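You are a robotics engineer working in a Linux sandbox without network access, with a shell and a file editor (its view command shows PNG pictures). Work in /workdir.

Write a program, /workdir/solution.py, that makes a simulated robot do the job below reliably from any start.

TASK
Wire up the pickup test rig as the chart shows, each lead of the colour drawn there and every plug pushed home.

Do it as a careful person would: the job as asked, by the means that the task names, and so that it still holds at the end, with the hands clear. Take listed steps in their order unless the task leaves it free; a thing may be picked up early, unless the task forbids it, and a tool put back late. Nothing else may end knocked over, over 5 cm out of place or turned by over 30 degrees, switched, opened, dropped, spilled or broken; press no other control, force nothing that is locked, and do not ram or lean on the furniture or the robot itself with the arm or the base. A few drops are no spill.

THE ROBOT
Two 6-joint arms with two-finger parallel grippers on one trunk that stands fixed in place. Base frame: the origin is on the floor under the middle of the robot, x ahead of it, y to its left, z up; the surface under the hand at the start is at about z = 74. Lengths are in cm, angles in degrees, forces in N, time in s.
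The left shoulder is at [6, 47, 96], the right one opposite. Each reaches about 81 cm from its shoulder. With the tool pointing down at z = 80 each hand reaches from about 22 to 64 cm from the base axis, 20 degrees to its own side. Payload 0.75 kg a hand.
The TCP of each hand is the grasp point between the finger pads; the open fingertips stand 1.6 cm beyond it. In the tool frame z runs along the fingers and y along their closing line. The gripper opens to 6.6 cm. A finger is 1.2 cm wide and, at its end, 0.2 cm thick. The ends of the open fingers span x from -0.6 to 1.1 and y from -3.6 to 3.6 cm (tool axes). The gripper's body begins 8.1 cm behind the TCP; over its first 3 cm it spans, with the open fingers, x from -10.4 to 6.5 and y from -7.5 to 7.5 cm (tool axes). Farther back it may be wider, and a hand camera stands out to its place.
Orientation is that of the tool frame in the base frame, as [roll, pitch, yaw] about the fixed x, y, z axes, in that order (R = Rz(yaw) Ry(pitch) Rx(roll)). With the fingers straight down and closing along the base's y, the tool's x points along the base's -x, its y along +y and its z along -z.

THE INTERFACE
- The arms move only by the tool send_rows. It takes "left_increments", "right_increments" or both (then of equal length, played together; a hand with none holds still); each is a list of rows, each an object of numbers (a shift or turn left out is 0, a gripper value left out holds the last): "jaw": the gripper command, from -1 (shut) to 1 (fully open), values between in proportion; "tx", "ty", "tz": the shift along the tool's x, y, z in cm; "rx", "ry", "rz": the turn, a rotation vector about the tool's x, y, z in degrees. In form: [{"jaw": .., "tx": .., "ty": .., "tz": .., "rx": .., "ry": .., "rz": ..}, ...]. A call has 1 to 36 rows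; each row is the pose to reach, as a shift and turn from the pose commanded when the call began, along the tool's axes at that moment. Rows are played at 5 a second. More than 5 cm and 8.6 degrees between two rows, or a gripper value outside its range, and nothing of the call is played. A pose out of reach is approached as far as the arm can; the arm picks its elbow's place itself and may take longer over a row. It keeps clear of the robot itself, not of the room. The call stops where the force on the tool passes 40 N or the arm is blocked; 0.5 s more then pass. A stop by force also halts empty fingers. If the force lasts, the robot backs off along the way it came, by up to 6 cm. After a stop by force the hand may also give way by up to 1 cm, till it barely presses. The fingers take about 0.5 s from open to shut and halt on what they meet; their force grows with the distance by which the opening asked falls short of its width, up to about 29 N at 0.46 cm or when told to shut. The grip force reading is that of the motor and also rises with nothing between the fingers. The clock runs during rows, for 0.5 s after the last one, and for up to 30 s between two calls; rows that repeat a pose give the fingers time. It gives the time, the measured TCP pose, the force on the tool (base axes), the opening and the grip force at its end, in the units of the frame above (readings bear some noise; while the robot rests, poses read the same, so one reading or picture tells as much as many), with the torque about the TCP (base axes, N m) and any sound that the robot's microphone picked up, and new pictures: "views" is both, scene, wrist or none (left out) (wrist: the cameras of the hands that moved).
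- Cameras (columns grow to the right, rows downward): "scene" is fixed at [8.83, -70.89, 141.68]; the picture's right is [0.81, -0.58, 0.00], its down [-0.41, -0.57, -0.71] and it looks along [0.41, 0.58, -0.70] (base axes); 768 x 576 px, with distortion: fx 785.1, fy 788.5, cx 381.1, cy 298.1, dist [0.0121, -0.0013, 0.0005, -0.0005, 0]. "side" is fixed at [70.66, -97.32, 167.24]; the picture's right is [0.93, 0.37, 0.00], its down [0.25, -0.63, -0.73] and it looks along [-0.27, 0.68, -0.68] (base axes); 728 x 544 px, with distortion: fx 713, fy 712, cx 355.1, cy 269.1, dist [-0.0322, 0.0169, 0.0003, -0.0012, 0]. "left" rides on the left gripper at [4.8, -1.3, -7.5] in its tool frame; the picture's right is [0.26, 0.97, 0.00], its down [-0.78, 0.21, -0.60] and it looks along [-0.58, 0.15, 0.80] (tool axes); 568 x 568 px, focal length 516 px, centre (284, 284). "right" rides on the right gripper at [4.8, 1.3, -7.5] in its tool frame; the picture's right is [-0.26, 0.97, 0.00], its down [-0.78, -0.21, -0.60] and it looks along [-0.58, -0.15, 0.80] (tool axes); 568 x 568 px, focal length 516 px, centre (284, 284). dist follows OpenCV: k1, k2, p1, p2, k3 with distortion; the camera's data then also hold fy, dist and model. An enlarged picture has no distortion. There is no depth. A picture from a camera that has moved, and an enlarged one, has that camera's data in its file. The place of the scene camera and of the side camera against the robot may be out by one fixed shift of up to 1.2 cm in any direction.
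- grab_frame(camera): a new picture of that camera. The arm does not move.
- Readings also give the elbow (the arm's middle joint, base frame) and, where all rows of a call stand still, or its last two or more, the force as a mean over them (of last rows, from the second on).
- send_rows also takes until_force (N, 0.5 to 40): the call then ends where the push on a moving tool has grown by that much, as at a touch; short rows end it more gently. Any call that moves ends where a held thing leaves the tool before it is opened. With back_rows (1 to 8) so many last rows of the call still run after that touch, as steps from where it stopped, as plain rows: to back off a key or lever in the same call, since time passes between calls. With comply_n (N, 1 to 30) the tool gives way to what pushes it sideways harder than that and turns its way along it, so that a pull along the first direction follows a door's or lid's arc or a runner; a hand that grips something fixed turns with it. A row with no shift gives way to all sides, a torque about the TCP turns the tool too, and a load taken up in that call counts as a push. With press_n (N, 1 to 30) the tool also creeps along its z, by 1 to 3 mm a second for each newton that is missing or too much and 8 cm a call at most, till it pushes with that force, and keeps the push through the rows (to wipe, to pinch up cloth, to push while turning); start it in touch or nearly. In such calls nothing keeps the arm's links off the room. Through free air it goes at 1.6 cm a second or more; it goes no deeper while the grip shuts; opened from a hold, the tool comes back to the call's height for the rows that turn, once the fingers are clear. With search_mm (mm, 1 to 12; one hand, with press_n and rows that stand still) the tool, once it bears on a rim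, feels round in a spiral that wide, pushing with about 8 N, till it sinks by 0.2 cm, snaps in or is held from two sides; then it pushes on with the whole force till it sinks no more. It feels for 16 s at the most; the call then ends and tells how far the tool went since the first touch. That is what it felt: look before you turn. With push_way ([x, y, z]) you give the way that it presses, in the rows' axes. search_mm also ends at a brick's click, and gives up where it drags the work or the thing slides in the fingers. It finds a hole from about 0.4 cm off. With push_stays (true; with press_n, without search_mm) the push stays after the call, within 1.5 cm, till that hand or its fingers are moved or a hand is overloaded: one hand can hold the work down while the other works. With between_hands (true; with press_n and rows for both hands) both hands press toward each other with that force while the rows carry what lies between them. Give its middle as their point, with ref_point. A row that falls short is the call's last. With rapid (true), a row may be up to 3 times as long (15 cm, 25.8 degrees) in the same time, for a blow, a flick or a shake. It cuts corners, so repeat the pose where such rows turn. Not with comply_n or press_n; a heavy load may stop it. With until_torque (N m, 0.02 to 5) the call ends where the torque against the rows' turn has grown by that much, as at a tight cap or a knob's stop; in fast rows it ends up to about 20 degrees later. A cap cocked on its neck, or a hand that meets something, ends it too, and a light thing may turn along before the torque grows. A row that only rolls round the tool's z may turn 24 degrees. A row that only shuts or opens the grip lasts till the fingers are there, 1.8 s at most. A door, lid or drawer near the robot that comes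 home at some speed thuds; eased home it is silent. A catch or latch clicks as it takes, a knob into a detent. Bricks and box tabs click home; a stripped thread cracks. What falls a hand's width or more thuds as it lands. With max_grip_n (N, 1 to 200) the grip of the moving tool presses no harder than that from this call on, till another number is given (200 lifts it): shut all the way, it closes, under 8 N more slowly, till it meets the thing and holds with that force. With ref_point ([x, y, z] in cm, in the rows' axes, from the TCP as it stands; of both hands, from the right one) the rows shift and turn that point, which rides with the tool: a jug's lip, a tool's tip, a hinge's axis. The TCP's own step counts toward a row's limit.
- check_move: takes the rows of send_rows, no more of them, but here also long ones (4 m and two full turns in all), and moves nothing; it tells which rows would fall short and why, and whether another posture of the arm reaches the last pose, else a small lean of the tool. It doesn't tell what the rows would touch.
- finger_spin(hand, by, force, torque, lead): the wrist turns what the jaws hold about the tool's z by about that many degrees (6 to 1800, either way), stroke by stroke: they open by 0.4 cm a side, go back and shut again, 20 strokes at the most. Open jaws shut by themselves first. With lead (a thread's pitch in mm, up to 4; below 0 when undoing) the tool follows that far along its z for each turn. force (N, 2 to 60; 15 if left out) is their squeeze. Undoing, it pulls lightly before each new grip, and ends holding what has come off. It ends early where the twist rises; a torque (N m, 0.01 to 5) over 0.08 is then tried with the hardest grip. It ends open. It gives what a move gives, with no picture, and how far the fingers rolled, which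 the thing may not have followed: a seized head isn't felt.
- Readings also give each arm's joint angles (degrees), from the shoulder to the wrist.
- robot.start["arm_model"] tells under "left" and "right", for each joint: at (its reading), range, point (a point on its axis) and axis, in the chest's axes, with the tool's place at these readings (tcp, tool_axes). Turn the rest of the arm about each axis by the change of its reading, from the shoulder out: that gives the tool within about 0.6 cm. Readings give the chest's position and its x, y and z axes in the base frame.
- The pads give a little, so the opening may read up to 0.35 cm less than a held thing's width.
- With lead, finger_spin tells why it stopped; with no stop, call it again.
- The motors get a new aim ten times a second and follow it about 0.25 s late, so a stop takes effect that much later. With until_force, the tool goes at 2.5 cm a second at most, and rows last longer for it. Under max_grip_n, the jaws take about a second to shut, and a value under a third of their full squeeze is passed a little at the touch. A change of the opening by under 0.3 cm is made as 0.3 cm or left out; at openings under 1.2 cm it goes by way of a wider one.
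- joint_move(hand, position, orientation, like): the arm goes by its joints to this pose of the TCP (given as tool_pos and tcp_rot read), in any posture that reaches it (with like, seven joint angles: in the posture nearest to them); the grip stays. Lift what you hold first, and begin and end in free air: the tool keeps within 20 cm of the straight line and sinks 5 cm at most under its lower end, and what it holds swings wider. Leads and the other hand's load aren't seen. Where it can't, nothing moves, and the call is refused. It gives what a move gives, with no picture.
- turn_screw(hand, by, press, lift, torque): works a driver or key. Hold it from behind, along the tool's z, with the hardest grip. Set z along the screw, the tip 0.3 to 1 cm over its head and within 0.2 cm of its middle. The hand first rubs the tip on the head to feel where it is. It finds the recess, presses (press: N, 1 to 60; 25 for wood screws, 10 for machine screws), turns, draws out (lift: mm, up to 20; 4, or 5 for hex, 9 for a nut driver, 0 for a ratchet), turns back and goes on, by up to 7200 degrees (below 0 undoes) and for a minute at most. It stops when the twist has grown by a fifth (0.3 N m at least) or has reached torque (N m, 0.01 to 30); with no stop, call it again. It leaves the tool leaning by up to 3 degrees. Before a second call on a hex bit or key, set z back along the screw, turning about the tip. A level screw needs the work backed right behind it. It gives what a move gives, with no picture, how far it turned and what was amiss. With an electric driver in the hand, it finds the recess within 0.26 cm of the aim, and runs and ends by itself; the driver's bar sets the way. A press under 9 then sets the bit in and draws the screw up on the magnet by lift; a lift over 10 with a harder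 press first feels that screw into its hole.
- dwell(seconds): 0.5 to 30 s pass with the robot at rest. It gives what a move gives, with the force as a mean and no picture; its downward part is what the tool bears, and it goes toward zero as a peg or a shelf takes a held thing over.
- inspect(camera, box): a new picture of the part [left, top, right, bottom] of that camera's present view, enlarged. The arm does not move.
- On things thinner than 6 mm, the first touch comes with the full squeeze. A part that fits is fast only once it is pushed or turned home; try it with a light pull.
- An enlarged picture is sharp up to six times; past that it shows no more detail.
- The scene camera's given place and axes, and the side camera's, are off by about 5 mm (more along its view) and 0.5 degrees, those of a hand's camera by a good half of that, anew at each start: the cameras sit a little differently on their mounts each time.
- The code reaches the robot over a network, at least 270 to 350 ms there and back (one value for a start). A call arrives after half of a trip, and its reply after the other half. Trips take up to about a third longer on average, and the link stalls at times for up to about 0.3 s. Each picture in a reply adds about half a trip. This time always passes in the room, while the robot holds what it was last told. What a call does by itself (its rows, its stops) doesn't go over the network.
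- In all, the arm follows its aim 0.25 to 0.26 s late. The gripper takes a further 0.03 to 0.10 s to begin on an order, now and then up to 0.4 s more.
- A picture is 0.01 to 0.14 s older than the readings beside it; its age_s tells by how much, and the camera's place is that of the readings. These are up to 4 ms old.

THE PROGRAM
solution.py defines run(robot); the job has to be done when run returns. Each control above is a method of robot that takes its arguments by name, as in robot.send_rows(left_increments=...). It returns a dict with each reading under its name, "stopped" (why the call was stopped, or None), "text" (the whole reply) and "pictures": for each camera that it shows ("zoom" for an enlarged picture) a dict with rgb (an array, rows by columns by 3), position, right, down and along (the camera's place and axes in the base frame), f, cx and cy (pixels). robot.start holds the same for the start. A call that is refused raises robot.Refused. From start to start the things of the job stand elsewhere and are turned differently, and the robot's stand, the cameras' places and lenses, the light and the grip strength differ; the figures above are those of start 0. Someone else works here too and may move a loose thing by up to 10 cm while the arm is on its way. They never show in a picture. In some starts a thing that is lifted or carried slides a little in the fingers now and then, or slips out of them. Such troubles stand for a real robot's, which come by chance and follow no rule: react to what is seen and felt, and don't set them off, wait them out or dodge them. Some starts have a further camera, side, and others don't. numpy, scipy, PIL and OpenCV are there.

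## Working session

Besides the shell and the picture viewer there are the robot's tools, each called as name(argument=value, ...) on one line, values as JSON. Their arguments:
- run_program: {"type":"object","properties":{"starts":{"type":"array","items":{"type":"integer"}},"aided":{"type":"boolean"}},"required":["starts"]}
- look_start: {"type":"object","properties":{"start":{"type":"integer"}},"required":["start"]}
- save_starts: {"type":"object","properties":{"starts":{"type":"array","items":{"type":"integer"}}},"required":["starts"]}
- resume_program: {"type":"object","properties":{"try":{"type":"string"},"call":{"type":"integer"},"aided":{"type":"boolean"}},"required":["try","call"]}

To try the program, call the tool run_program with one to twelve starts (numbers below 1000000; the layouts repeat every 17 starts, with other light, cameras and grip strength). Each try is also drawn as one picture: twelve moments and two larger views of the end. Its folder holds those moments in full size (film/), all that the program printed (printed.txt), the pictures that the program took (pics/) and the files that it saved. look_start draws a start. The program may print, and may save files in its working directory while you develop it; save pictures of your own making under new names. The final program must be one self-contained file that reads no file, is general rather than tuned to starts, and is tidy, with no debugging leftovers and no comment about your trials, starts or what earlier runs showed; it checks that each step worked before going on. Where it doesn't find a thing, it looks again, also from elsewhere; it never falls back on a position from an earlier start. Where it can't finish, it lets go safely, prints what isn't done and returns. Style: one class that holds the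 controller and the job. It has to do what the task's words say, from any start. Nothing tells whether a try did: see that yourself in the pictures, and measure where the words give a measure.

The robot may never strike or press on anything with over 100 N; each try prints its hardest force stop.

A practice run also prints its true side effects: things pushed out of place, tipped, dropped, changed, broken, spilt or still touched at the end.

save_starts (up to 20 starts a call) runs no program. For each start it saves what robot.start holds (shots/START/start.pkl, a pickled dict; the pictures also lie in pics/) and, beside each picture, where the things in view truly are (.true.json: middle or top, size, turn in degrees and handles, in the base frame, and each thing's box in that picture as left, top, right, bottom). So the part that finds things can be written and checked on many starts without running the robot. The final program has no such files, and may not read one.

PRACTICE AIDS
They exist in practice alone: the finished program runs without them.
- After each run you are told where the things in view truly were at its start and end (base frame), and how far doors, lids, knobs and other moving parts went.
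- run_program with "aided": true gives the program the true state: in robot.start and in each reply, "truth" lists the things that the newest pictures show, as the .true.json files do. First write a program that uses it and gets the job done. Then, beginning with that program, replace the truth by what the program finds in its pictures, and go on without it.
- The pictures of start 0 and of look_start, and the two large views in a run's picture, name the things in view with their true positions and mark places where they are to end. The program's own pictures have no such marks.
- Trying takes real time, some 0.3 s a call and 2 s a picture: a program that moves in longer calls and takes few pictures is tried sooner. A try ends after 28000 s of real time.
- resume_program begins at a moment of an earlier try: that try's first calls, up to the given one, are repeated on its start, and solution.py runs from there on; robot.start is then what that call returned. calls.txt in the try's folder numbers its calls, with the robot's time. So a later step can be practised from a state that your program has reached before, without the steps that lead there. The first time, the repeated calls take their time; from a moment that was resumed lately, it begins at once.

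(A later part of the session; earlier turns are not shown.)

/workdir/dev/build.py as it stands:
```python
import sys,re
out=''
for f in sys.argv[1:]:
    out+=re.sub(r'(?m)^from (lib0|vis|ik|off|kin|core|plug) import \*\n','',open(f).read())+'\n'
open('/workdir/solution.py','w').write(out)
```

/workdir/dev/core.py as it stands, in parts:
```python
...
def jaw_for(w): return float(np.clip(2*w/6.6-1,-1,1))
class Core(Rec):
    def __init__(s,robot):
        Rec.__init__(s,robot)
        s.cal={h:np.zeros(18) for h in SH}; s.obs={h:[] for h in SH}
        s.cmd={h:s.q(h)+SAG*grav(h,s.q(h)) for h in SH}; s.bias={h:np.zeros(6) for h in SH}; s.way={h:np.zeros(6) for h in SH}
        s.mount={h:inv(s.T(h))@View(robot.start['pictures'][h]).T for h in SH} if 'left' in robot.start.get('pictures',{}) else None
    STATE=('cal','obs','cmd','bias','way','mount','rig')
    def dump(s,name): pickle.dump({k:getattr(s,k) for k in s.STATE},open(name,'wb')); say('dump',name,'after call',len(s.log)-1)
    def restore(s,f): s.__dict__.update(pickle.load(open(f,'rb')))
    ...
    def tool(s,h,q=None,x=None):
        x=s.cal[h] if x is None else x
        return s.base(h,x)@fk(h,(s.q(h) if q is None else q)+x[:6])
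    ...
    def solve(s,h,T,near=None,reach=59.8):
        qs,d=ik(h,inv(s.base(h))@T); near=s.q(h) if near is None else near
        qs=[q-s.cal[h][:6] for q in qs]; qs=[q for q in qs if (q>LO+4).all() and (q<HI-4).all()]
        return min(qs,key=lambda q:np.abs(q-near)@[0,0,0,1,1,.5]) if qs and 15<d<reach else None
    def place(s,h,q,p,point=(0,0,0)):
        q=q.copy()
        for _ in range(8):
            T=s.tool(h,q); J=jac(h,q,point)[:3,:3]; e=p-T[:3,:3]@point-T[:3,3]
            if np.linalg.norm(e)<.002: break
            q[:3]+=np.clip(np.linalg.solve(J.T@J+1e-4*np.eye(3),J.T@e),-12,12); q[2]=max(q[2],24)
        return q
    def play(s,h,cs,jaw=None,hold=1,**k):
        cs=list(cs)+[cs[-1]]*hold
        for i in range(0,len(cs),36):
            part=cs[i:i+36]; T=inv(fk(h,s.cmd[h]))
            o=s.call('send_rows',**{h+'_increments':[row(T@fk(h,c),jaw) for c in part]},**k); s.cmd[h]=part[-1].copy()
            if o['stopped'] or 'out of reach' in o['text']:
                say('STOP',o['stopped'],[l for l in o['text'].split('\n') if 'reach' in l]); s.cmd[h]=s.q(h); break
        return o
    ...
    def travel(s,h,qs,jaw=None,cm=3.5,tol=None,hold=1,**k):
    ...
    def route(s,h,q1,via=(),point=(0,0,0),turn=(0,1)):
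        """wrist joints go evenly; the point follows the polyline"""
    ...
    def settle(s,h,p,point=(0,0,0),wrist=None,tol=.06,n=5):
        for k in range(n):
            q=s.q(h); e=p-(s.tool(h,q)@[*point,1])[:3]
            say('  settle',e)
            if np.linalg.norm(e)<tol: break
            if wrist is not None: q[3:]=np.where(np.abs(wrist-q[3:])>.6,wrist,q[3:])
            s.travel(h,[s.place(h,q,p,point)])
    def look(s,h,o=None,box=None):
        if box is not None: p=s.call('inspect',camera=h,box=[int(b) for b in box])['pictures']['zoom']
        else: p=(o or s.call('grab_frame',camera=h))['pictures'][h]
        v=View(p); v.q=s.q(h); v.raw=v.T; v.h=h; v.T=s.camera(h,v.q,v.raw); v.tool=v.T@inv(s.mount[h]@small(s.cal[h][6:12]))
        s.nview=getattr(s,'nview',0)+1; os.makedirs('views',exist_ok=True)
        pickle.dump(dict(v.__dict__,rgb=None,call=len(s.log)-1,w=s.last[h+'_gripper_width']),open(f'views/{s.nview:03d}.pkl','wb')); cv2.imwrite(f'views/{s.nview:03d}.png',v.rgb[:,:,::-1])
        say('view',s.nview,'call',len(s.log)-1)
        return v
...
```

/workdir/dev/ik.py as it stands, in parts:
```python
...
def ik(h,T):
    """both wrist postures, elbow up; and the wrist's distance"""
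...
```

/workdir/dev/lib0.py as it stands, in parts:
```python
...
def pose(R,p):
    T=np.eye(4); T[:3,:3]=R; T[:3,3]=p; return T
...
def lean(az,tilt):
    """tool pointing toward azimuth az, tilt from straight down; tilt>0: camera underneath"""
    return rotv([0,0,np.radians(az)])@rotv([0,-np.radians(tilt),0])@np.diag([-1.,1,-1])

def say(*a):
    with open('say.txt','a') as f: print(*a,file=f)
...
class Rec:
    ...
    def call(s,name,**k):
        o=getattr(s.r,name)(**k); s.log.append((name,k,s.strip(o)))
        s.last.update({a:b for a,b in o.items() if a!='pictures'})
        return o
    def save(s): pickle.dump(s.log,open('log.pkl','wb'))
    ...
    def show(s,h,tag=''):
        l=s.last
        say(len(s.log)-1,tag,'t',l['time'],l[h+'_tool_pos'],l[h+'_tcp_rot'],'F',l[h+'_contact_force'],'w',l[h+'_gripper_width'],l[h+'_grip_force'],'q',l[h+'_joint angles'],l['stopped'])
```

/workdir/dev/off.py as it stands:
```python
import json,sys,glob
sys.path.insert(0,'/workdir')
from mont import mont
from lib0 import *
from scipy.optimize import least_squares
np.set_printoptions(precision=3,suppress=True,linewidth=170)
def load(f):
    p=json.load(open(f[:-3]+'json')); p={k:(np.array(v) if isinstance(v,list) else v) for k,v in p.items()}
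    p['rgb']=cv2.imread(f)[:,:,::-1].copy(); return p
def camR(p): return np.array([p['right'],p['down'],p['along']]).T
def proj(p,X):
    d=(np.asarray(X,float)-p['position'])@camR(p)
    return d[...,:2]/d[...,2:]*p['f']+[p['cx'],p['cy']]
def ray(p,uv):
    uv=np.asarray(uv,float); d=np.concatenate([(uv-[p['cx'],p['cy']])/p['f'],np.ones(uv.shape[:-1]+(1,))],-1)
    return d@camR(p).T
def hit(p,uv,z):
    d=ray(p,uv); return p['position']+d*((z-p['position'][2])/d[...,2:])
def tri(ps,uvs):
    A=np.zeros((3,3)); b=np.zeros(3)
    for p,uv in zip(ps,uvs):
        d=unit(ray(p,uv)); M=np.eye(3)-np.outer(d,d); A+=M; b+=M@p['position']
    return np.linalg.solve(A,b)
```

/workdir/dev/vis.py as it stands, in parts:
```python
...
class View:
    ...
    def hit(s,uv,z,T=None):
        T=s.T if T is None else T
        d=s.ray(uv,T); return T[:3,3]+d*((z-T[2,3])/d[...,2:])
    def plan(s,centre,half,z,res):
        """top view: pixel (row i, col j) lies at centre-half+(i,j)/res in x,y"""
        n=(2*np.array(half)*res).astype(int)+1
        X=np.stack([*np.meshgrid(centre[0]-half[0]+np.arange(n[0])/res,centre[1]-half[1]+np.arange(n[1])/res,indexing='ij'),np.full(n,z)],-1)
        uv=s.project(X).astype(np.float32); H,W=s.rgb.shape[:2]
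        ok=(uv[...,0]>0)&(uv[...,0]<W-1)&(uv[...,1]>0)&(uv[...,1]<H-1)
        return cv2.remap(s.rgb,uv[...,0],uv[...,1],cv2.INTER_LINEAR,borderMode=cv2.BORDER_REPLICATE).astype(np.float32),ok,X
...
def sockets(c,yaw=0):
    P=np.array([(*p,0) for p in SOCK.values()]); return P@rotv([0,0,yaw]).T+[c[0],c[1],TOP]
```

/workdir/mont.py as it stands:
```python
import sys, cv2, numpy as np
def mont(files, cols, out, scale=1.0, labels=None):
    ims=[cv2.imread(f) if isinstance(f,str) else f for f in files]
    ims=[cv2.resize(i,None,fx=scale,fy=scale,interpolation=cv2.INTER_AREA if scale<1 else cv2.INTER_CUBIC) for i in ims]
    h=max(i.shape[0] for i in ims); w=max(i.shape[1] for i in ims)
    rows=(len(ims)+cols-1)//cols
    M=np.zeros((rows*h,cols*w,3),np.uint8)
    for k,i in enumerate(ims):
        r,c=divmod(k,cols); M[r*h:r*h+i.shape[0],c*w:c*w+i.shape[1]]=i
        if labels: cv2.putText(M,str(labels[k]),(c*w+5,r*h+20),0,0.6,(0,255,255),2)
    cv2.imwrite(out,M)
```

run_program(starts=[0,7,16])

```text
start 0: the program ran to its end; ended at 90 s after 25 calls; force stops 0; side effects: none; picture: runs/006_start0/film.png
truly, at the start (base frame, cm): blue lead middle [56.1, 25.7, 74.3]; blue plug middle [57.3, 16.3, 74.6], turned 131.0 degrees; blue plug middle [53.3, 16.6, 74.6], turned 42.0 degrees; yellow lead middle [49.8, 27.4, 74.3]; yellow plug middle [48.3, 18.0, 74.6], turned 95.0 degrees; yellow plug middle [44.5, 19.4, 74.6], turned 102.0 degrees; red lead middle [38.0, 26.2, 74.3]; red plug middle [38.4, 16.9, 74.6], turned 130.0 degrees; red plug middle [34.5, 17.6, 74.6], turned 126.0 degrees; black lead middle [24.3, 25.5, 74.3]; black plug middle [26.7, 16.2, 74.6], turned 141.0 degrees; black plug middle [22.7, 16.1, 74.6], turned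 122.0 degrees; green lead middle [58.6, -40.0, 74.3]; green plug middle [54.9, -31.2, 74.6], turned 82.0 degrees; green plug middle [51.7, -33.5, 74.6], turned 170.0 degrees; black lead middle [44.2, -41.9, 74.3]
truly, at the end (base frame, cm): blue lead middle [56.1, 25.7, 74.3]; blue plug middle [57.3, 16.3, 74.6], turned 131.0 degrees; blue plug middle [53.3, 16.6, 74.6], turned 42.0 degrees; yellow lead middle [49.8, 27.4, 74.3]; yellow plug middle [48.3, 18.0, 74.6], turned 95.0 degrees; yellow plug middle [44.5, 19.4, 74.6], turned 102.0 degrees; red lead middle [38.0, 26.2, 74.3]; red plug middle [38.4, 16.9, 74.6], turned 130.0 degrees; red plug middle [34.5, 17.6, 74.6], turned 126.0 degrees; black lead middle [24.3, 25.5, 74.3]; black plug middle [26.7, 16.2, 74.6], turned 141.0 degrees; black plug middle [22.7, 16.1, 74.6], turned 122.0 degrees; green lead middle [58.6, -40.0, 74.3]; green plug middle [54.9, -31.2, 74.6], turned 82.0 degrees; green plug middle [51.7, -33.5, 74.6], turned 170.0 degrees; black lead middle [44.2, -41.9, 74.3]

start 7: the program ran to its end; ended at 78 s after 23 calls; force stops 0; side effects: none; picture: runs/006_start7/film.png
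truly, at the start (base frame, cm): blue lead middle [67.1, 43.4, 74.3]; blue plug middle [70.0, 34.3, 74.6], turned 142.0 degrees; blue plug middle [66.1, 33.9, 74.6], turned 53.0 degrees; yellow lead middle [54.4, 39.9, 74.3]; yellow plug middle [58.9, 31.5, 74.6], turned 150.0 degrees; yellow plug middle [55.0, 30.3, 74.6], turned 156.0 degrees; red lead middle [51.8, 42.2, 74.5]; red plug middle [50.7, 32.9, 74.6], turned -174.0 degrees; red plug middle [47.0, 34.4, 74.6], turned 159.0 degrees; black lead middle [35.5, 44.9, 74.3]; black plug middle [41.4, 37.4, 74.6], turned 164.0 degrees; black plug middle [37.8, 35.6, 74.6], turned 145.0 degrees; green lead middle [68.1, -22.8, 74.3]; green plug middle [67.9, -13.3, 74.6], turned 61.0 degrees; green plug middle [64.1, -14.2, 74.6], turned 148.0 degrees; black lead middle [61.4, -23.9, 74.3]
truly, at the end (base frame, cm): blue lead middle [67.1, 43.4, 74.3]; blue plug middle [70.0, 34.3, 74.6], turned 142.0 degrees; blue plug middle [66.1, 33.9, 74.6], turned 53.0 degrees; yellow lead middle [54.4, 39.9, 74.3]; yellow plug middle [58.9, 31.5, 74.6], turned 150.0 degrees; yellow plug middle [55.0, 30.3, 74.6], turned 156.0 degrees; red lead middle [51.8, 42.2, 74.5]; red plug middle [50.7, 32.9, 74.6], turned -174.0 degrees; red plug middle [47.0, 34.4, 74.6], turned 159.0 degrees; black lead middle [35.5, 44.9, 74.3]; black plug middle [41.4, 37.4, 74.6], turned 164.0 degrees; black plug middle [37.8, 35.6, 74.6], turned 145.0 degrees; green lead middle [68.1, -22.8, 74.3]; green plug middle [67.9, -13.3, 74.6], turned 61.0 degrees; green plug middle [64.1, -14.2, 74.6], turned 148.0 degrees; black lead middle [61.4, -23.9, 74.3]

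start 16: the program ran to its end; ended at 87 s after 25 calls; force stops 0; side effects: none; picture: runs/006_start16/film.png
truly, at the start (base frame, cm): blue lead middle [63.9, 37.6, 74.3]; blue plug middle [63.1, 28.1, 74.6], turned 119.0 degrees; blue plug middle [59.3, 29.2, 74.6], turned 30.0 degrees; yellow lead middle [52.7, 35.7, 74.3]; yellow plug middle [54.4, 26.3, 74.6], turned 113.0 degrees; yellow plug middle [50.4, 26.4, 74.6], turned 122.0 degrees; red lead middle [44.6, 35.5, 74.3]; red plug middle [46.1, 26.3, 74.6], turned 137.0 degrees; red plug middle [42.1, 26.5, 74.6], turned 133.0 degrees; black lead middle [31.0, 39.2, 74.3]; black plug middle [34.3, 30.2, 74.6], turned 147.0 degrees; black plug middle [30.3, 29.6, 74.6], turned 128.0 degrees; green lead middle [51.8, -35.8, 75.3]; green plug middle [56.5, -27.6, 74.6], turned -178.0 degrees; green plug middle [53.1, -27.3, 74.7], turned 83.0 degrees; black lead middle [44.7, -29.3, 74.3]
truly, at the end (base frame, cm): blue lead middle [63.9, 37.6, 74.3]; blue plug middle [63.1, 28.1, 74.6], turned 119.0 degrees; blue plug middle [59.3, 29.2, 74.6], turned 30.0 degrees; yellow lead middle [52.7, 35.7, 74.3]; yellow plug middle [54.4, 26.3, 74.6], turned 113.0 degrees; yellow plug middle [50.4, 26.4, 74.6], turned 122.0 degrees; red lead middle [44.6, 35.5, 74.3]; red plug middle [46.1, 26.3, 74.6], turned 137.0 degrees; red plug middle [42.1, 26.5, 74.6], turned 133.0 degrees; black lead middle [31.0, 39.2, 74.3]; black plug middle [34.3, 30.2, 74.6], turned 147.0 degrees; black plug middle [30.3, 29.6, 74.6], turned 128.0 degrees; green lead middle [51.8, -35.8, 75.3]; green plug middle [56.5, -27.6, 74.6], turned -178.0 degrees; green plug middle [53.1, -27.3, 74.7],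 turned 83.0 degrees; black lead middle [44.7, -29.3, 74.3]
```

```bash
cd /workdir; grep -v '^view' runs/006_start7/say.txt | sed -E 's/ t [0-9.]+ .* q / q /' | cut -c1-190; python3 -c "
from mont import *
import glob
f=sorted(glob.glob('runs/006_start7/views/*.png'))
mont(f,6,'view/a.png',0.55,[x[-7:] for x in f])
"
```

```text
rig [50.99  9.36] 14
6 cal 0 0 0 [-0.02 -0.23  0.67 -0.12 -0.8   0.45] q [43.4, 22.9, 0.0, 83.6, -0.1, 73.2, 4.0] None
learn left 7 before 2.82 rms 0.03 [-0.1  -0.02 -0.01 -1.23  1.95  1.63  0.01  0.02 -0.    0.02  0.05 -0.05  0.03  0.02  0.05  0.47  0.41  0.76]
7 cal -50 -12 0 [ 0.03  0.4  -1.1  -0.12  1.03 -0.04] q [39.9, 36.3, 0.0, 59.1, -8.1, 90.7, -51.5] None
learn left 11 before 1.04 rms 0.07 [-0.05 -0.01 -0.02 -1.42  1.89  1.81  0.03 -0.03 -0.04  0.1   0.19  0.02  0.01  0.06 -0.01  0.24  0.39  0.71]
8 cal -100 -28 0 [ 0.04 -0.08  0.04 -0.12 -0.53  0.04] q [47.0, 38.2, 0.0, 56.8, -26.9, 81.7, -92.0] None
learn left 8 before 1.23 rms 0.07 [-0.03  0.02 -0.09 -1.48  1.83  1.89  0.01 -0.01 -0.03  0.04  0.37 -0.3   0.01  0.21 -0.04  0.2   0.46  0.33]
9 cal 0 18 0 [-0.    0.05  0.36  0.28  0.01 -0.15] q [45.3, 10.6, 0.0, 114.0, -1.2, 36.1, 5.4] None
learn left 9 before 0.35 rms 0.09 [ 0.04 -0.01 -0.14 -1.51  1.96  2.08  0.03 -0.01 -0.03  0.    0.39 -0.32 -0.04  0.26 -0.18  0.24  0.49  0.28]
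10 cal 50 -12 3 [-0.13 -0.19  0.02  0.09  0.29  0.39] q [45.1, 40.2, 0.0, 51.5, 11.3, 93.3, 54.1] None
learn left 10 before 0.38 rms 0.11 [ 0.06  0.   -0.17 -1.51  1.99  2.16 -0.01 -0.03 -0.03  0.01  0.36 -0.3  -0.    0.24 -0.24  0.23  0.51  0.29]
11 cal 100 -28 3 [-0.01 -0.31  0.36  0.14 -0.5  -0.28] q [33.3, 45.4, 0.0, 42.8, 29.5, 87.3, 91.6] None
learn left 9 before 0.43 rms 0.17 [ 0.11 -0.08 -0.16 -1.48  2.    2.33 -0.03 -0.05 -0.04 -0.02  0.34 -0.3   0.12  0.28 -0.35  0.25  0.57  0.21]
12 survey -25 [ 0.17  0.24 -0.54 -0.28  0.49  0.09] q [24.0, 4.9, 0.0, 103.6, 4.4, 94.5, 4.9] None
13 survey -25 [-0.07 -0.04  0.48 -0.17 -0.45 -0.44] q [17.1, 28.2, 0.0, 69.4, 3.8, 105.2, 3.0] None
14 survey -15 [-0.11 -0.11  0.17  0.07  0.17  0.09] q [13.9, 42.2, 0.0, 44.7, 3.0, 106.2, 3.0] None
16 cal 0 0 6 [ 0.35  0.39 -0.86  0.04 -0.03  0.44] q [54.8, 39.4, 0.0, 55.0, 0.0, 85.2, 3.5] None
learn right 12 before 3.81 rms 0.02 [ 0.22 -0.07 -0.05  0.96 -4.23 -3.04 -0.03  0.02 -0.01  0.05  0.02 -0.06  0.03 -0.04  0.14 -1.28  0.5   0.72]
17 cal -50 -12 12 [-0.18 -0.25  0.43 -0.14  0.37 -0.28] q [48.8, 40.9, 0.0, 51.0, -10.6, 100.4, -49.7] None
learn right 8 before 2.02 rms 0.08 [-0.06 -0.15 -0.12  1.38 -3.56 -3.94 -0.4  -0.07 -0.09  0.06  0.13  0.    0.1  -0.22 -0.45 -1.34  0.58  0.62]
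18 cal -100 -28 12 [-0.14 -0.39  0.73 -0.03 -0.67 -0.27] q [56.0, 42.8, 0.0, 48.4, -29.2, 89.8, -91.3] None
learn right 5 before 1.0 rms 0.11 [ 0.1  -0.17 -0.19  1.13 -3.43 -3.44 -0.5  -0.09 -0.1   0.09  0.14  0.14  0.21  0.02 -0.14 -1.41  0.52  0.64]
19 cal 0 18 0 [ 0.16  0.52 -0.29  0.31  0.18  0.06] q [53.2, 34.4, 0.0, 76.1, -1.6, 55.9, 5.4] None
learn right 8 before 0.62 rms 0.12 [ 0.17 -0.15 -0.15  1.03 -3.34 -3.23 -0.59 -0.05 -0.07  0.09  0.1   0.22  0.26 -0.01  0.01 -1.37  0.55  0.76]
skip 50 -12
skip 100 -28
20 survey -25 [ 0.27 -0.13 -0.15 -0.21  0.16  0.54] q [45.0, 23.7, 0.0, 76.6, 0.1, 108.4, 7.2] None
21 survey -15 [-0.36  0.03 -0.43 -0.03  0.18 -0.64] q [35.0, 30.7, 0.0, 65.1, -0.4, 102.7, 5.9] None
22 survey -5 [ 0.02 -0.27  0.62 -0.19 -0.43  0.42] q [29.0, 41.5, 0.0, 49.3, -1.2, 97.9, 6.8] None
dump state.pkl after call 23
```

View /workdir/view/a.png

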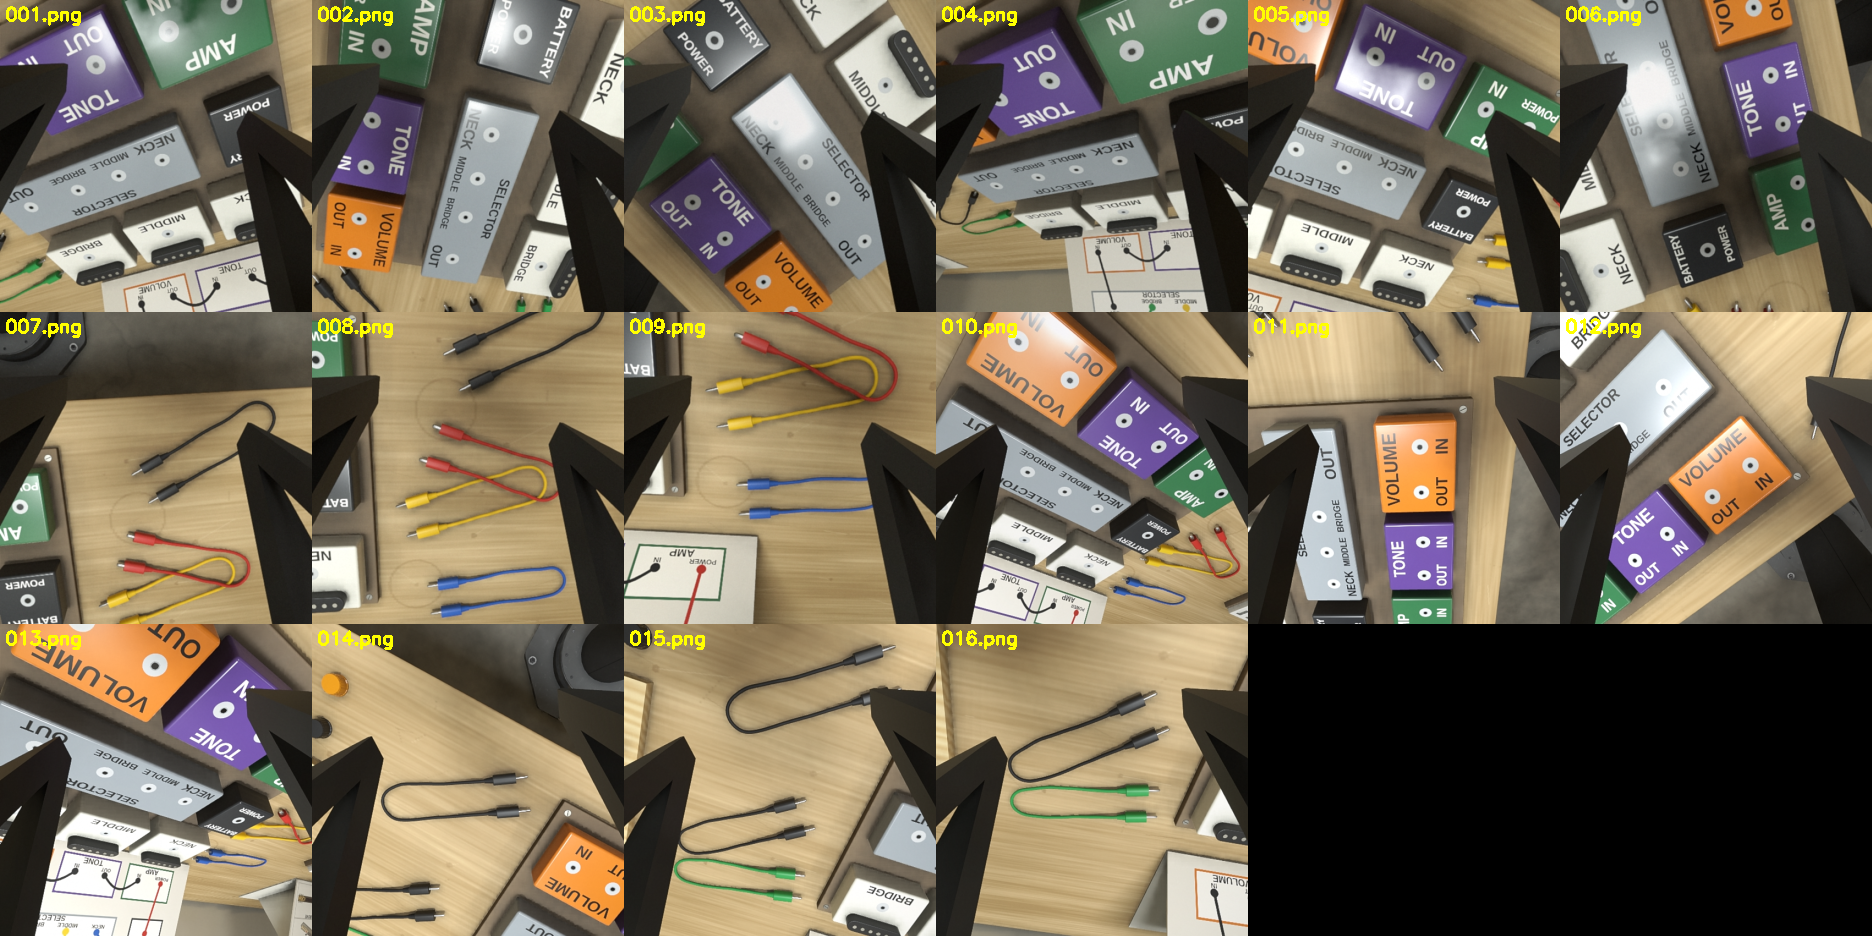

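```bash
cd /workdir/dev && cat >> off.py <<'EOF'
def loadv(run,n):
    import vis
    v=vis.View.__new__(vis.View); v.__dict__.update(pickle.load(open(f'{run}/views/{n:03d}.pkl','rb'))); v.rgb=cv2.imread(f'{run}/views/{n:03d}.png')[:,:,::-1].copy(); return v
def savei(f,im): cv2.imwrite(f,np.clip(im,0,255).astype(np.uint8)[:,:,::-1])
EOF
cat > m9.py <<'EOF'
from off import *
from vis import *
ims=[]
for run,n,c in [('../runs/006_start0',8,(36.4,17.3)),('../runs/006_start0',9,(46.4,18.7)),('../runs/006_start7',9,(68,34)),('../runs/006_start7',15,(46,-14))]:
    v=loadv(run,n); im,ok,X=v.plan(c,(4.5,4.5),74.6,60); im=im.astype(np.uint8)[:,:,::-1].copy()
    for k in range(10): im[k*60:k*60+1,::6]=0; im[::6,k*60:k*60+1]=0
    ims.append(im)
mont(ims,4,'../view/a.png',0.9)
EOF
python3 m9.py
```

```text
(no output)
```

View /workdir/view/a.png

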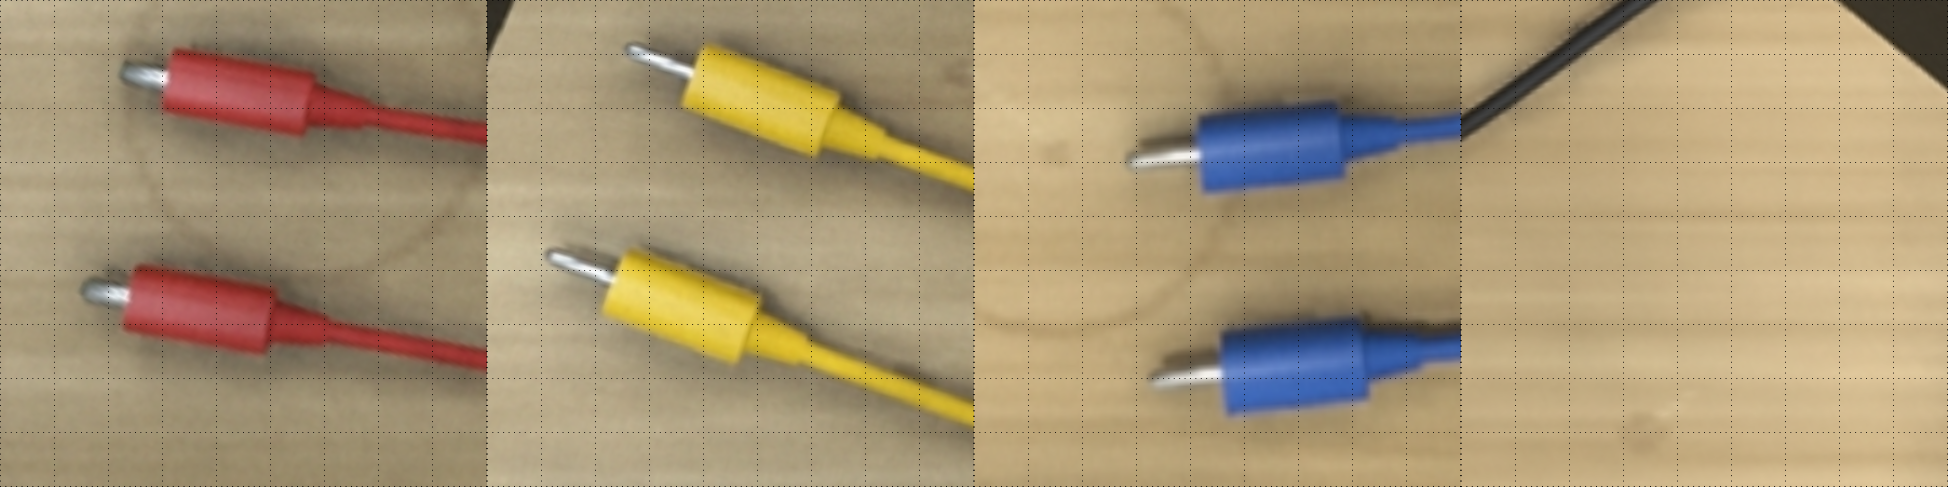

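```bash
cd /workdir/dev && cat > plug.py <<'EOF'
from vis import *
COLOURS=('blue','yellow','red','green','black')
def ramp(x,a,b): return np.clip((x-a)/(b-a),0,1)
def paint(im,colour,wood):
    L=np.log(im+4.)-np.log(np.asarray(wood)+4.); u=L[...,0]-L[...,1]; w=L[...,2]-L[...,1]
    if colour=='red': return ramp(u,.25,.65)*ramp(w,-.35,-.05)
    if colour=='yellow': return ramp(w,-.2,-.55)*ramp(np.abs(u),.32,.2)
    if colour=='green': return ramp(u,-.3,-.65)*ramp(w,.5,.25)
    if colour=='blue': return ramp(w,.5,.85)*ramp(u,-.25,-.5)
    return ramp(L.max(-1),-.25,-.65)*ramp(np.abs(u+.15),.45,.3)*ramp(L[...,0],-.6,-1.0)
def wood_colour(im,ok):
    L=np.log(im[ok]+4.); u=L[:,0]-L[:,1]; w=L[:,2]-L[:,1]
    m=(u>.02)&(u<.35)&(w<-.12)&(w>-.75)&(L[:,1]>np.log(85))
    return np.median(im[ok][m],0) if m.sum()>50 else np.array([175.,150,105])
def plug_kernel(yaw,res):
    n=int(4.2*res); x,y=np.mgrid[-n:n+1,-n:n+1]/res
    a=x*np.cos(yaw)+y*np.sin(yaw); b=np.abs(y*np.cos(yaw)-x*np.sin(yaw))
    box=lambda a0,a1,b0,b1:np.clip((a-a0)*res+.5,0,1)*np.clip((a1-a)*res+.5,0,1)*(np.clip((b-b0)*res+.5,0,1) if b0 else 1)*np.clip((b1-b)*res+.5,0,1)
    parts=[(box(-1.3,1.3,0,.6),.8),(box(-3.0,-1.3,0,.22),.2),(box(-1.3,1.3,.62,1.05),-.5),(box(1.35,2.2,0,.8),-.4),(box(-2.3,-1.4,.42,.9),-.2)]
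    return sum(k*w/k.sum() for k,w in parts).astype(np.float32)
def lying_plugs(v,colour,centre,half,z=74.6,least=.55,res=8,mask=None):
    im,ok,X=v.plan(centre,half,z,res)
    if mask is not None: ok&=mask(X)
    m=(paint(im,colour,wood_colour(im,ok))*ok).astype(np.float32); m[~ok]=.4
    yaws=np.radians(np.arange(0,360,7.5)); S=np.array([cv2.filter2D(m,-1,plug_kernel(a,res)) for a in yaws]); best=S.max(0)
    out=[]
    for i,j in np.argwhere((best==ndi.maximum_filter(best,int(1.6*res)))&(best>least)):
        k=S[:,i,j].argmax(); top=lambda a,b,c:.5*(a-c)/min(a-2*b+c,-1e-6)
        if not(0<i<best.shape[0]-1 and 0<j<best.shape[1]-1): continue
        p=X[i,j]+np.array([top(*S[k,i-1:i+2,j]),top(*S[k,i,j-1:j+2]),0])/res
        yaw=yaws[k]+np.radians(7.5)*top(*S[[k-1,k,(k+1)%len(yaws)],i-1:i+2,j-1:j+2].max((1,2)))
        out.append((p,yaw,float(best[i,j])))
    return out
EOF
cat > m10.py <<'EOF'
from off import *
from plug import *
import time
for st,ns in ((0,(7,8,9,16,17,18)),(7,(7,8,9,14,15,16)),(16,(7,8,9,16,17,18))):
    run=f'../runs/006_start{st}'; rig=pickle.load(open(run+'/state.pkl','rb'))['rig']; t=time.time()
    for n in ns:
        v=loadv(run,n); c=v.hit(v.c,74.6); line=f'{st} {n}'
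        for col in COLOURS:
            for p,yaw,sc in lying_plugs(v,col,c,(18,18),least=.45): line+=f' {col[:3]}({p[0]-rig[0]:.2f},{p[1]-rig[1]:.2f},{np.degrees(yaw):.0f}|{sc:.2f})'
        print(line)
    print(time.time()-t)
EOF
python3 m10.py
```

```text
0 7 yel(3.59,26.10,248|0.57) red(-6.39,23.96,261|0.81) red(-2.37,23.24,261|0.77) gre(-12.67,10.37,88|0.47) gre(-12.68,11.51,90|0.50) gre(-10.60,11.40,91|0.46) gre(-10.42,12.73,86|0.46) bla(-19.34,36.04,98|0.47) bla(-18.91,10.45,293|0.53) bla(-18.86,28.31,270|0.45) bla(-18.56,24.17,87|0.50) bla(-18.41,22.58,272|0.68) bla(-14.36,22.92,272|0.50) bla(-13.81,11.26,270|0.57) bla(-13.79,14.08,90|0.65) bla(-7.83,39.63,119|0.53) bla(-7.53,40.61,210|0.60) bla(-6.86,38.15,159|0.46) bla(-6.66,14.59,347|0.61) bla(-2.07,14.25,84|0.54) bla(4.00,34.11,339|0.45)
0 8 blu(12.65,23.21,267|0.71) blu(16.50,22.94,266|0.51) blu(17.05,29.55,94|0.46) yel(3.67,26.11,249|0.84) yel(7.48,24.66,249|0.80) yel(7.68,36.81,68|0.49) yel(12.10,36.26,68|0.52) red(-6.59,24.02,260|0.85) red(-2.57,23.29,261|0.86) bla(-18.42,22.75,277|0.50) bla(-14.53,22.96,271|0.53) bla(-12.71,21.73,68|0.61) bla(-11.85,21.96,147|0.57) bla(-2.53,14.20,87|0.59) bla(2.16,40.36,130|0.52) bla(2.23,41.33,221|0.55) bla(3.48,39.11,172|0.46) bla(3.90,14.47,2|0.59)
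0 9 blu(12.38,23.18,266|0.76) blu(16.51,22.82,266|0.75) yel(3.50,26.08,249|0.88) yel(7.29,24.58,249|0.88) yel(12.29,37.57,75|0.45) red(-2.79,23.15,260|0.83) red(25.80,15.43,159|0.56) bla(1.36,20.22,76|0.60) bla(12.73,10.26,310|0.58) bla(12.88,41.20,232|0.59) bla(14.21,39.41,183|0.45) bla(15.39,10.84,83|0.53)
0 16 bla(-14.95,-24.09,123|0.57) bla(-12.31,-40.32,131|0.59) bla(-11.59,-21.87,123|0.52) bla(-9.44,-45.74,134|0.51) bla(-2.24,-13.81,276|0.49) bla(-1.25,-27.13,114|0.56) bla(-0.54,-28.56,292|0.48) bla(0.84,-44.97,331|0.46) bla(2.69,-26.08,114|0.62) bla(3.30,-27.44,293|0.52)
0 17 gre(10.85,-27.20,125|0.86) gre(14.21,-24.93,124|0.82) gre(17.17,-29.02,310|0.46) bla(-15.27,-24.20,124|0.54) bla(-11.80,-22.00,124|0.52) bla(-10.20,-46.14,94|0.46) bla(-9.20,-17.38,195|0.59) bla(-1.62,-39.84,121|0.60) bla(-1.03,-27.10,104|0.66) bla(0.15,-10.69,43|0.50) bla(2.94,-26.18,104|0.67) bla(16.36,-11.39,275|0.62)
0 18 gre(10.65,-27.35,125|0.90) gre(13.96,-24.94,125|0.91) bla(-1.18,-27.38,105|0.57) bla(2.70,-26.20,105|0.62) bla(3.98,-15.94,270|0.55) bla(4.85,-12.56,193|0.46) bla(10.27,-39.83,115|0.58) bla(14.85,-10.72,36|0.53)
11.060711145401001
7 7 yel(0.21,34.98,105|0.49) yel(1.33,31.54,291|0.53) yel(2.23,27.92,113|0.52) yel(3.07,26.25,107|0.45) yel(3.83,23.48,98|0.48) yel(4.25,21.89,284|0.64) red(-3.69,25.97,252|0.85) red(0.08,24.40,253|0.78) bla(-28.67,18.00,154|0.47) bla(-16.23,40.17,244|0.55) bla(-15.93,39.25,152|0.57) bla(-13.28,27.48,295|0.61) bla(-12.86,15.19,181|0.69) bla(-10.89,15.22,179|0.58) bla(-9.94,10.32,323|0.60) bla(-9.62,29.27,296|0.59) bla(-7.24,15.18,-1|0.72) bla(-1.31,15.09,183|0.58) bla(3.38,15.12,7|0.49)
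7 8 blu(15.39,25.69,278|0.78) yel(1.16,31.74,291|0.47) yel(1.93,28.18,112|0.46) yel(4.08,21.97,287|0.84) yel(5.01,35.04,100|0.48) yel(8.01,23.16,285|0.82) red(-4.06,25.93,251|0.87) red(-0.22,24.45,254|0.87) gre(-14.44,13.43,88|0.59) gre(-12.57,13.45,87|0.52) gre(-11.13,14.14,354|0.46) gre(-10.30,13.49,100|0.46) bla(-13.49,27.38,295|0.66) bla(-13.37,15.21,182|0.76) bla(-9.72,29.08,295|0.74) bla(-8.66,17.48,171|0.56) bla(-8.42,11.94,169|0.45) bla(-4.31,39.68,248|0.60) bla(-3.98,38.80,160|0.54) bla(0.54,15.16,174|0.48) bla(3.32,15.08,-1|0.71) bla(5.22,10.23,327|0.60) bla(16.29,11.68,84|0.60)
7 9 blu(15.25,25.68,277|0.82) blu(19.30,26.07,278|0.81) yel(0.07,34.92,105|0.46) yel(0.82,31.76,287|0.47) yel(2.09,28.30,106|0.46) yel(3.96,21.90,286|0.87) yel(4.76,34.97,106|0.50) yel(7.89,23.19,284|0.86) red(-0.40,24.33,254|0.91) red(28.96,18.51,169|0.54) bla(-0.91,14.94,175|0.53) bla(4.60,17.24,170|0.53) bla(7.67,39.10,252|0.59) bla(18.79,10.28,329|0.60) bla(28.63,12.21,127|0.48) bla(29.16,45.90,28|0.56)
7 14 bla(-16.87,-10.14,59|0.53) bla(-14.82,-24.15,126|0.57) bla(-14.11,-14.19,270|0.46) bla(-11.85,-22.14,136|0.53) bla(-10.61,-23.33,314|0.46) bla(-10.26,-40.68,140|0.59) bla(-2.09,-14.07,276|0.56) bla(3.18,-26.51,135|0.62) bla(4.84,-27.91,320|0.56)
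7 15 gre(13.45,-22.86,104|0.70) gre(13.98,-24.35,297|0.47) gre(17.32,-21.97,108|0.65) bla(-14.91,-23.99,126|0.54) bla(-11.24,-21.24,212|0.54) bla(-9.63,-45.75,2|0.45) bla(-2.31,-13.74,268|0.54) bla(-1.63,-14.50,174|0.54) bla(-1.62,-10.09,65|0.46) bla(0.49,-40.48,131|0.59) bla(1.82,-38.60,180|0.45) bla(3.09,-26.39,136|0.55) bla(4.47,-27.57,315|0.48) bla(6.40,-23.97,135|0.58) bla(7.68,-25.16,314|0.50) bla(17.47,-10.69,276|0.64)
7 16 gre(13.49,-22.59,103|0.76) gre(13.83,-23.97,270|0.49) gre(17.43,-21.68,104|0.70) gre(17.86,-23.06,268|0.47) bla(2.13,-20.50,205|0.60) bla(3.60,-26.10,128|0.47) bla(6.48,-23.90,137|0.53) bla(8.14,-25.59,316|0.50) bla(11.07,-40.18,125|0.60) bla(12.78,-10.64,48|0.58) bla(16.05,-16.56,1|0.49)
10.476824283599854
16 7 red(-3.52,22.99,267|0.78) red(0.57,22.75,269|0.73) gre(-12.52,11.82,89|0.45) gre(-12.52,12.99,86|0.45) bla(-29.60,30.34,88|0.46) bla(-15.99,10.54,307|0.62) bla(-15.53,26.46,278|0.58) bla(-13.53,11.70,268|0.54) bla(-13.48,14.17,88|0.65) bla(-12.56,40.68,222|0.49) bla(-11.50,27.05,278|0.51) bla(-6.61,14.89,356|0.66) bla(-1.77,14.34,83|0.53)
16 8 blu(13.82,25.98,255|0.80) blu(17.57,24.82,255|0.54) yel(4.70,23.04,269|0.83) yel(4.74,36.43,91|0.47) yel(8.68,24.48,103|0.50) yel(8.77,22.97,270|0.75) yel(8.88,37.06,98|0.46) red(-3.79,22.92,267|0.85) red(0.29,22.70,267|0.85) bla(-15.47,26.47,288|0.49) bla(-13.17,14.99,180|0.59) bla(-11.44,27.18,285|0.61) bla(-11.13,18.25,79|0.56) bla(-10.38,18.79,161|0.58) bla(-1.47,14.91,175|0.66) bla(-1.41,40.44,235|0.56) bla(-1.24,39.52,146|0.54) bla(0.39,9.99,313|0.52) bla(3.80,14.79,-2|0.64) bla(16.60,11.41,84|0.68)
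16 9 blu(13.63,25.83,254|0.84) blu(17.54,24.65,255|0.82) yel(4.56,22.91,269|0.81) yel(4.70,36.43,88|0.48) yel(8.64,22.85,270|0.77) yel(9.08,36.55,89|0.46) red(0.13,22.53,267|0.84) bla(-1.74,14.61,172|0.62) bla(3.71,18.01,164|0.60) bla(10.60,40.15,241|0.58) bla(10.84,39.27,158|0.55)
16 16 bla(-29.86,-30.73,271|0.46) bla(-14.76,-25.88,104|0.67) bla(-14.50,-10.62,55|0.49) bla(-10.80,-25.08,103|0.50) bla(-10.28,-40.13,228|0.50) bla(-10.17,-41.13,138|0.52) bla(-2.50,-23.41,98|0.51) bla(-2.25,-13.88,276|0.54) bla(-2.18,-25.23,279|0.47) bla(0.87,-24.18,97|0.59) bla(0.99,-25.78,274|0.50)
16 17 gre(5.51,-37.54,233|0.46) gre(7.14,-31.15,95|0.85) gre(10.38,-31.31,50|0.83) bla(-14.96,-25.95,104|0.60) bla(-10.97,-25.02,105|0.72) bla(-10.63,-19.72,283|0.60) bla(-9.86,-29.04,284|0.45) bla(-9.89,-20.09,204|0.61) bla(-2.11,-23.44,84|0.52) bla(0.62,-41.03,128|0.56) bla(0.65,-40.06,218|0.54) bla(1.27,-24.17,84|0.56) bla(1.73,-9.92,46|0.59) bla(2.01,-39.07,179|0.46) bla(2.86,-14.79,5|0.46) bla(16.24,-11.49,276|0.51)
16 18 gre(5.78,-45.21,241|0.48) gre(7.02,-31.16,94|0.88) gre(10.25,-31.42,51|0.90) bla(-2.24,-23.51,85|0.51) bla(-1.82,-14.86,181|0.50) bla(1.15,-24.32,85|0.59) bla(2.92,-19.30,274|0.60) bla(11.52,-41.10,125|0.54) bla(11.75,-40.26,204|0.53)
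9.330190181732178
```

```bash
cd /workdir/dev && cat > e6.py <<'EOF'
def run(robot):
    s=Core(robot); s.restore('/workdir/runs/006_start0/state.pkl'); h='left'
    c=np.array([*(s.rig+[12.5,23.2]),74.6]); yaw=266; G=np.array([.05,0,1.15]); TH=42
    Rm=lean(yaw+180,-TH); T=pose(Rm,c+[0,0,7]-Rm@G); q=s.solve(h,T); say(q,ik(h,T))
    s.travel(h,s.route(h,q,[c+[0,0,16]],G,(0,.8)),jaw=jaw_for(3.2)); s.show(h)
    for dz in (7,2.5):
        Rm=lean(yaw+180,-TH); q=s.solve(h,pose(Rm,c+[0,0,dz]-Rm@G)); s.travel(h,s.route(h,q)); s.settle(h,c+[0,0,dz],G,q[3:],.1); v=s.look(h)
        P=lying_plugs(v,'blue',c,(5,5),res=12); say(P)
        c,y,_=min(P,key=lambda p:np.linalg.norm(p[0]-c)); yaw=np.degrees(y)
    s.call('inspect',camera='side',box=[430,130,560,260])
    for dz in (1,.5,.25,.1,0,-.1):
        s.settle(h,c+[0,0,dz],G,None,.04,3); s.show(h,f'dz {dz}')
    s.look(h); s.call('inspect',camera='side',box=[430,130,560,260])
    s.play(h,[s.cmd[h]],jaw=-1,hold=3); s.show(h,'closed'); s.look(h); s.dump('state1.pkl'); say(s.tool(h))
    q=s.place(h,s.q(h),c+[0,0,10],G); s.travel(h,s.route(h,q)); s.show(h,'lifted'); s.look(h); s.call('grab_frame',camera='side'); s.call('grab_frame',camera='scene')
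    S=sockets(s.rig)[0]; Rm=lean(-60,90-TH); q=s.solve(h,pose(Rm,S+[0,0,7]-Rm@G)); say(q)
    s.travel(h,s.route(h,q,[],G)); s.show(h,'turned'); s.look(h); s.call('grab_frame',camera='side'); s.call('grab_frame',camera='scene')
    s.settle(h,S+[0,0,4],G,q[3:]); s.look(h); s.look(h,box=[170,40,390,260]); s.call('inspect',camera='side',box=[400,140,560,300]); s.call('grab_frame',camera='scene')
    s.dump('state2.pkl'); s.save()
EOF
python3 build.py lib0.py ik.py vis.py plug.py core.py e6.py; python3 - <<'EOF'
s=open('/workdir/dev/core.py').read()
s=s.replace("if 'left' in robot.start.get('pictures',{}) else None","if len(robot.start.get('pictures',{}))>2 else None")
open('/workdir/dev/core.py','w').write(s)
EOF
python3 build.py lib0.py ik.py vis.py plug.py core.py e6.py; tail -2 ../runs/006_start0/calls.txt
```

```text
24 86.1 s send_rows
25 89.4 s send_rows
```

resume_program(try="runs/006_start0", call=25)

```text
start 0: the program ran to its end; ended at 153 s after 49 calls; force stops 0; side effects: tr neck lead b is still touched; picture: runs/007_start0/film.png
truly, at the start (base frame, cm): blue lead middle [56.1, 25.7, 74.3]; blue plug middle [57.3, 16.3, 74.6], turned 131.0 degrees; blue plug middle [53.3, 16.6, 74.6], turned 42.0 degrees; yellow lead middle [49.8, 27.4, 74.3]; yellow plug middle [48.3, 18.0, 74.6], turned 95.0 degrees; yellow plug middle [44.5, 19.4, 74.6], turned 102.0 degrees; red lead middle [38.0, 26.2, 74.3]; red plug middle [38.4, 16.9, 74.6], turned 130.0 degrees; red plug middle [34.5, 17.6, 74.6], turned 126.0 degrees; black lead middle [24.3, 25.5, 74.3]; black plug middle [26.7, 16.2, 74.6], turned 141.0 degrees; black plug middle [22.7, 16.1, 74.6], turned 122.0 degrees; green lead middle [58.6, -40.0, 74.3]; green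 plug middle [54.9, -31.2, 74.6], turned 82.0 degrees; green plug middle [51.7, -33.5, 74.6], turned 170.0 degrees; black lead middle [44.2, -41.9, 74.3]
truly, at the end (base frame, cm): blue lead middle [56.6, 1.5, 83.1]; blue plug middle [57.5, 10.1, 76.0], turned 170.0 degrees; blue plug middle [51.5, 4.8, 82.4], turned 117.0 degrees; yellow lead middle [49.8, 27.4, 74.3]; yellow plug middle [48.3, 18.0, 74.6], turned 95.0 degrees; yellow plug middle [44.5, 19.4, 74.6], turned 102.0 degrees; red lead middle [38.0, 26.2, 74.3]; red plug middle [38.4, 16.9, 74.6], turned 130.0 degrees; red plug middle [34.5, 17.6, 74.6], turned 126.0 degrees; black lead middle [24.3, 25.5, 74.3]; black plug middle [26.7, 16.2, 74.6], turned 141.0 degrees; black plug middle [22.7, 16.1, 74.6], turned 122.0 degrees; green lead middle [58.6, -40.0, 74.3]; green plug middle [54.9, -31.2, 74.6], turned 82.0 degrees; green plug middle [51.7, -33.5, 74.6], turned 170.0 degrees; black lead middle [44.2, -41.9, 74.3]
```

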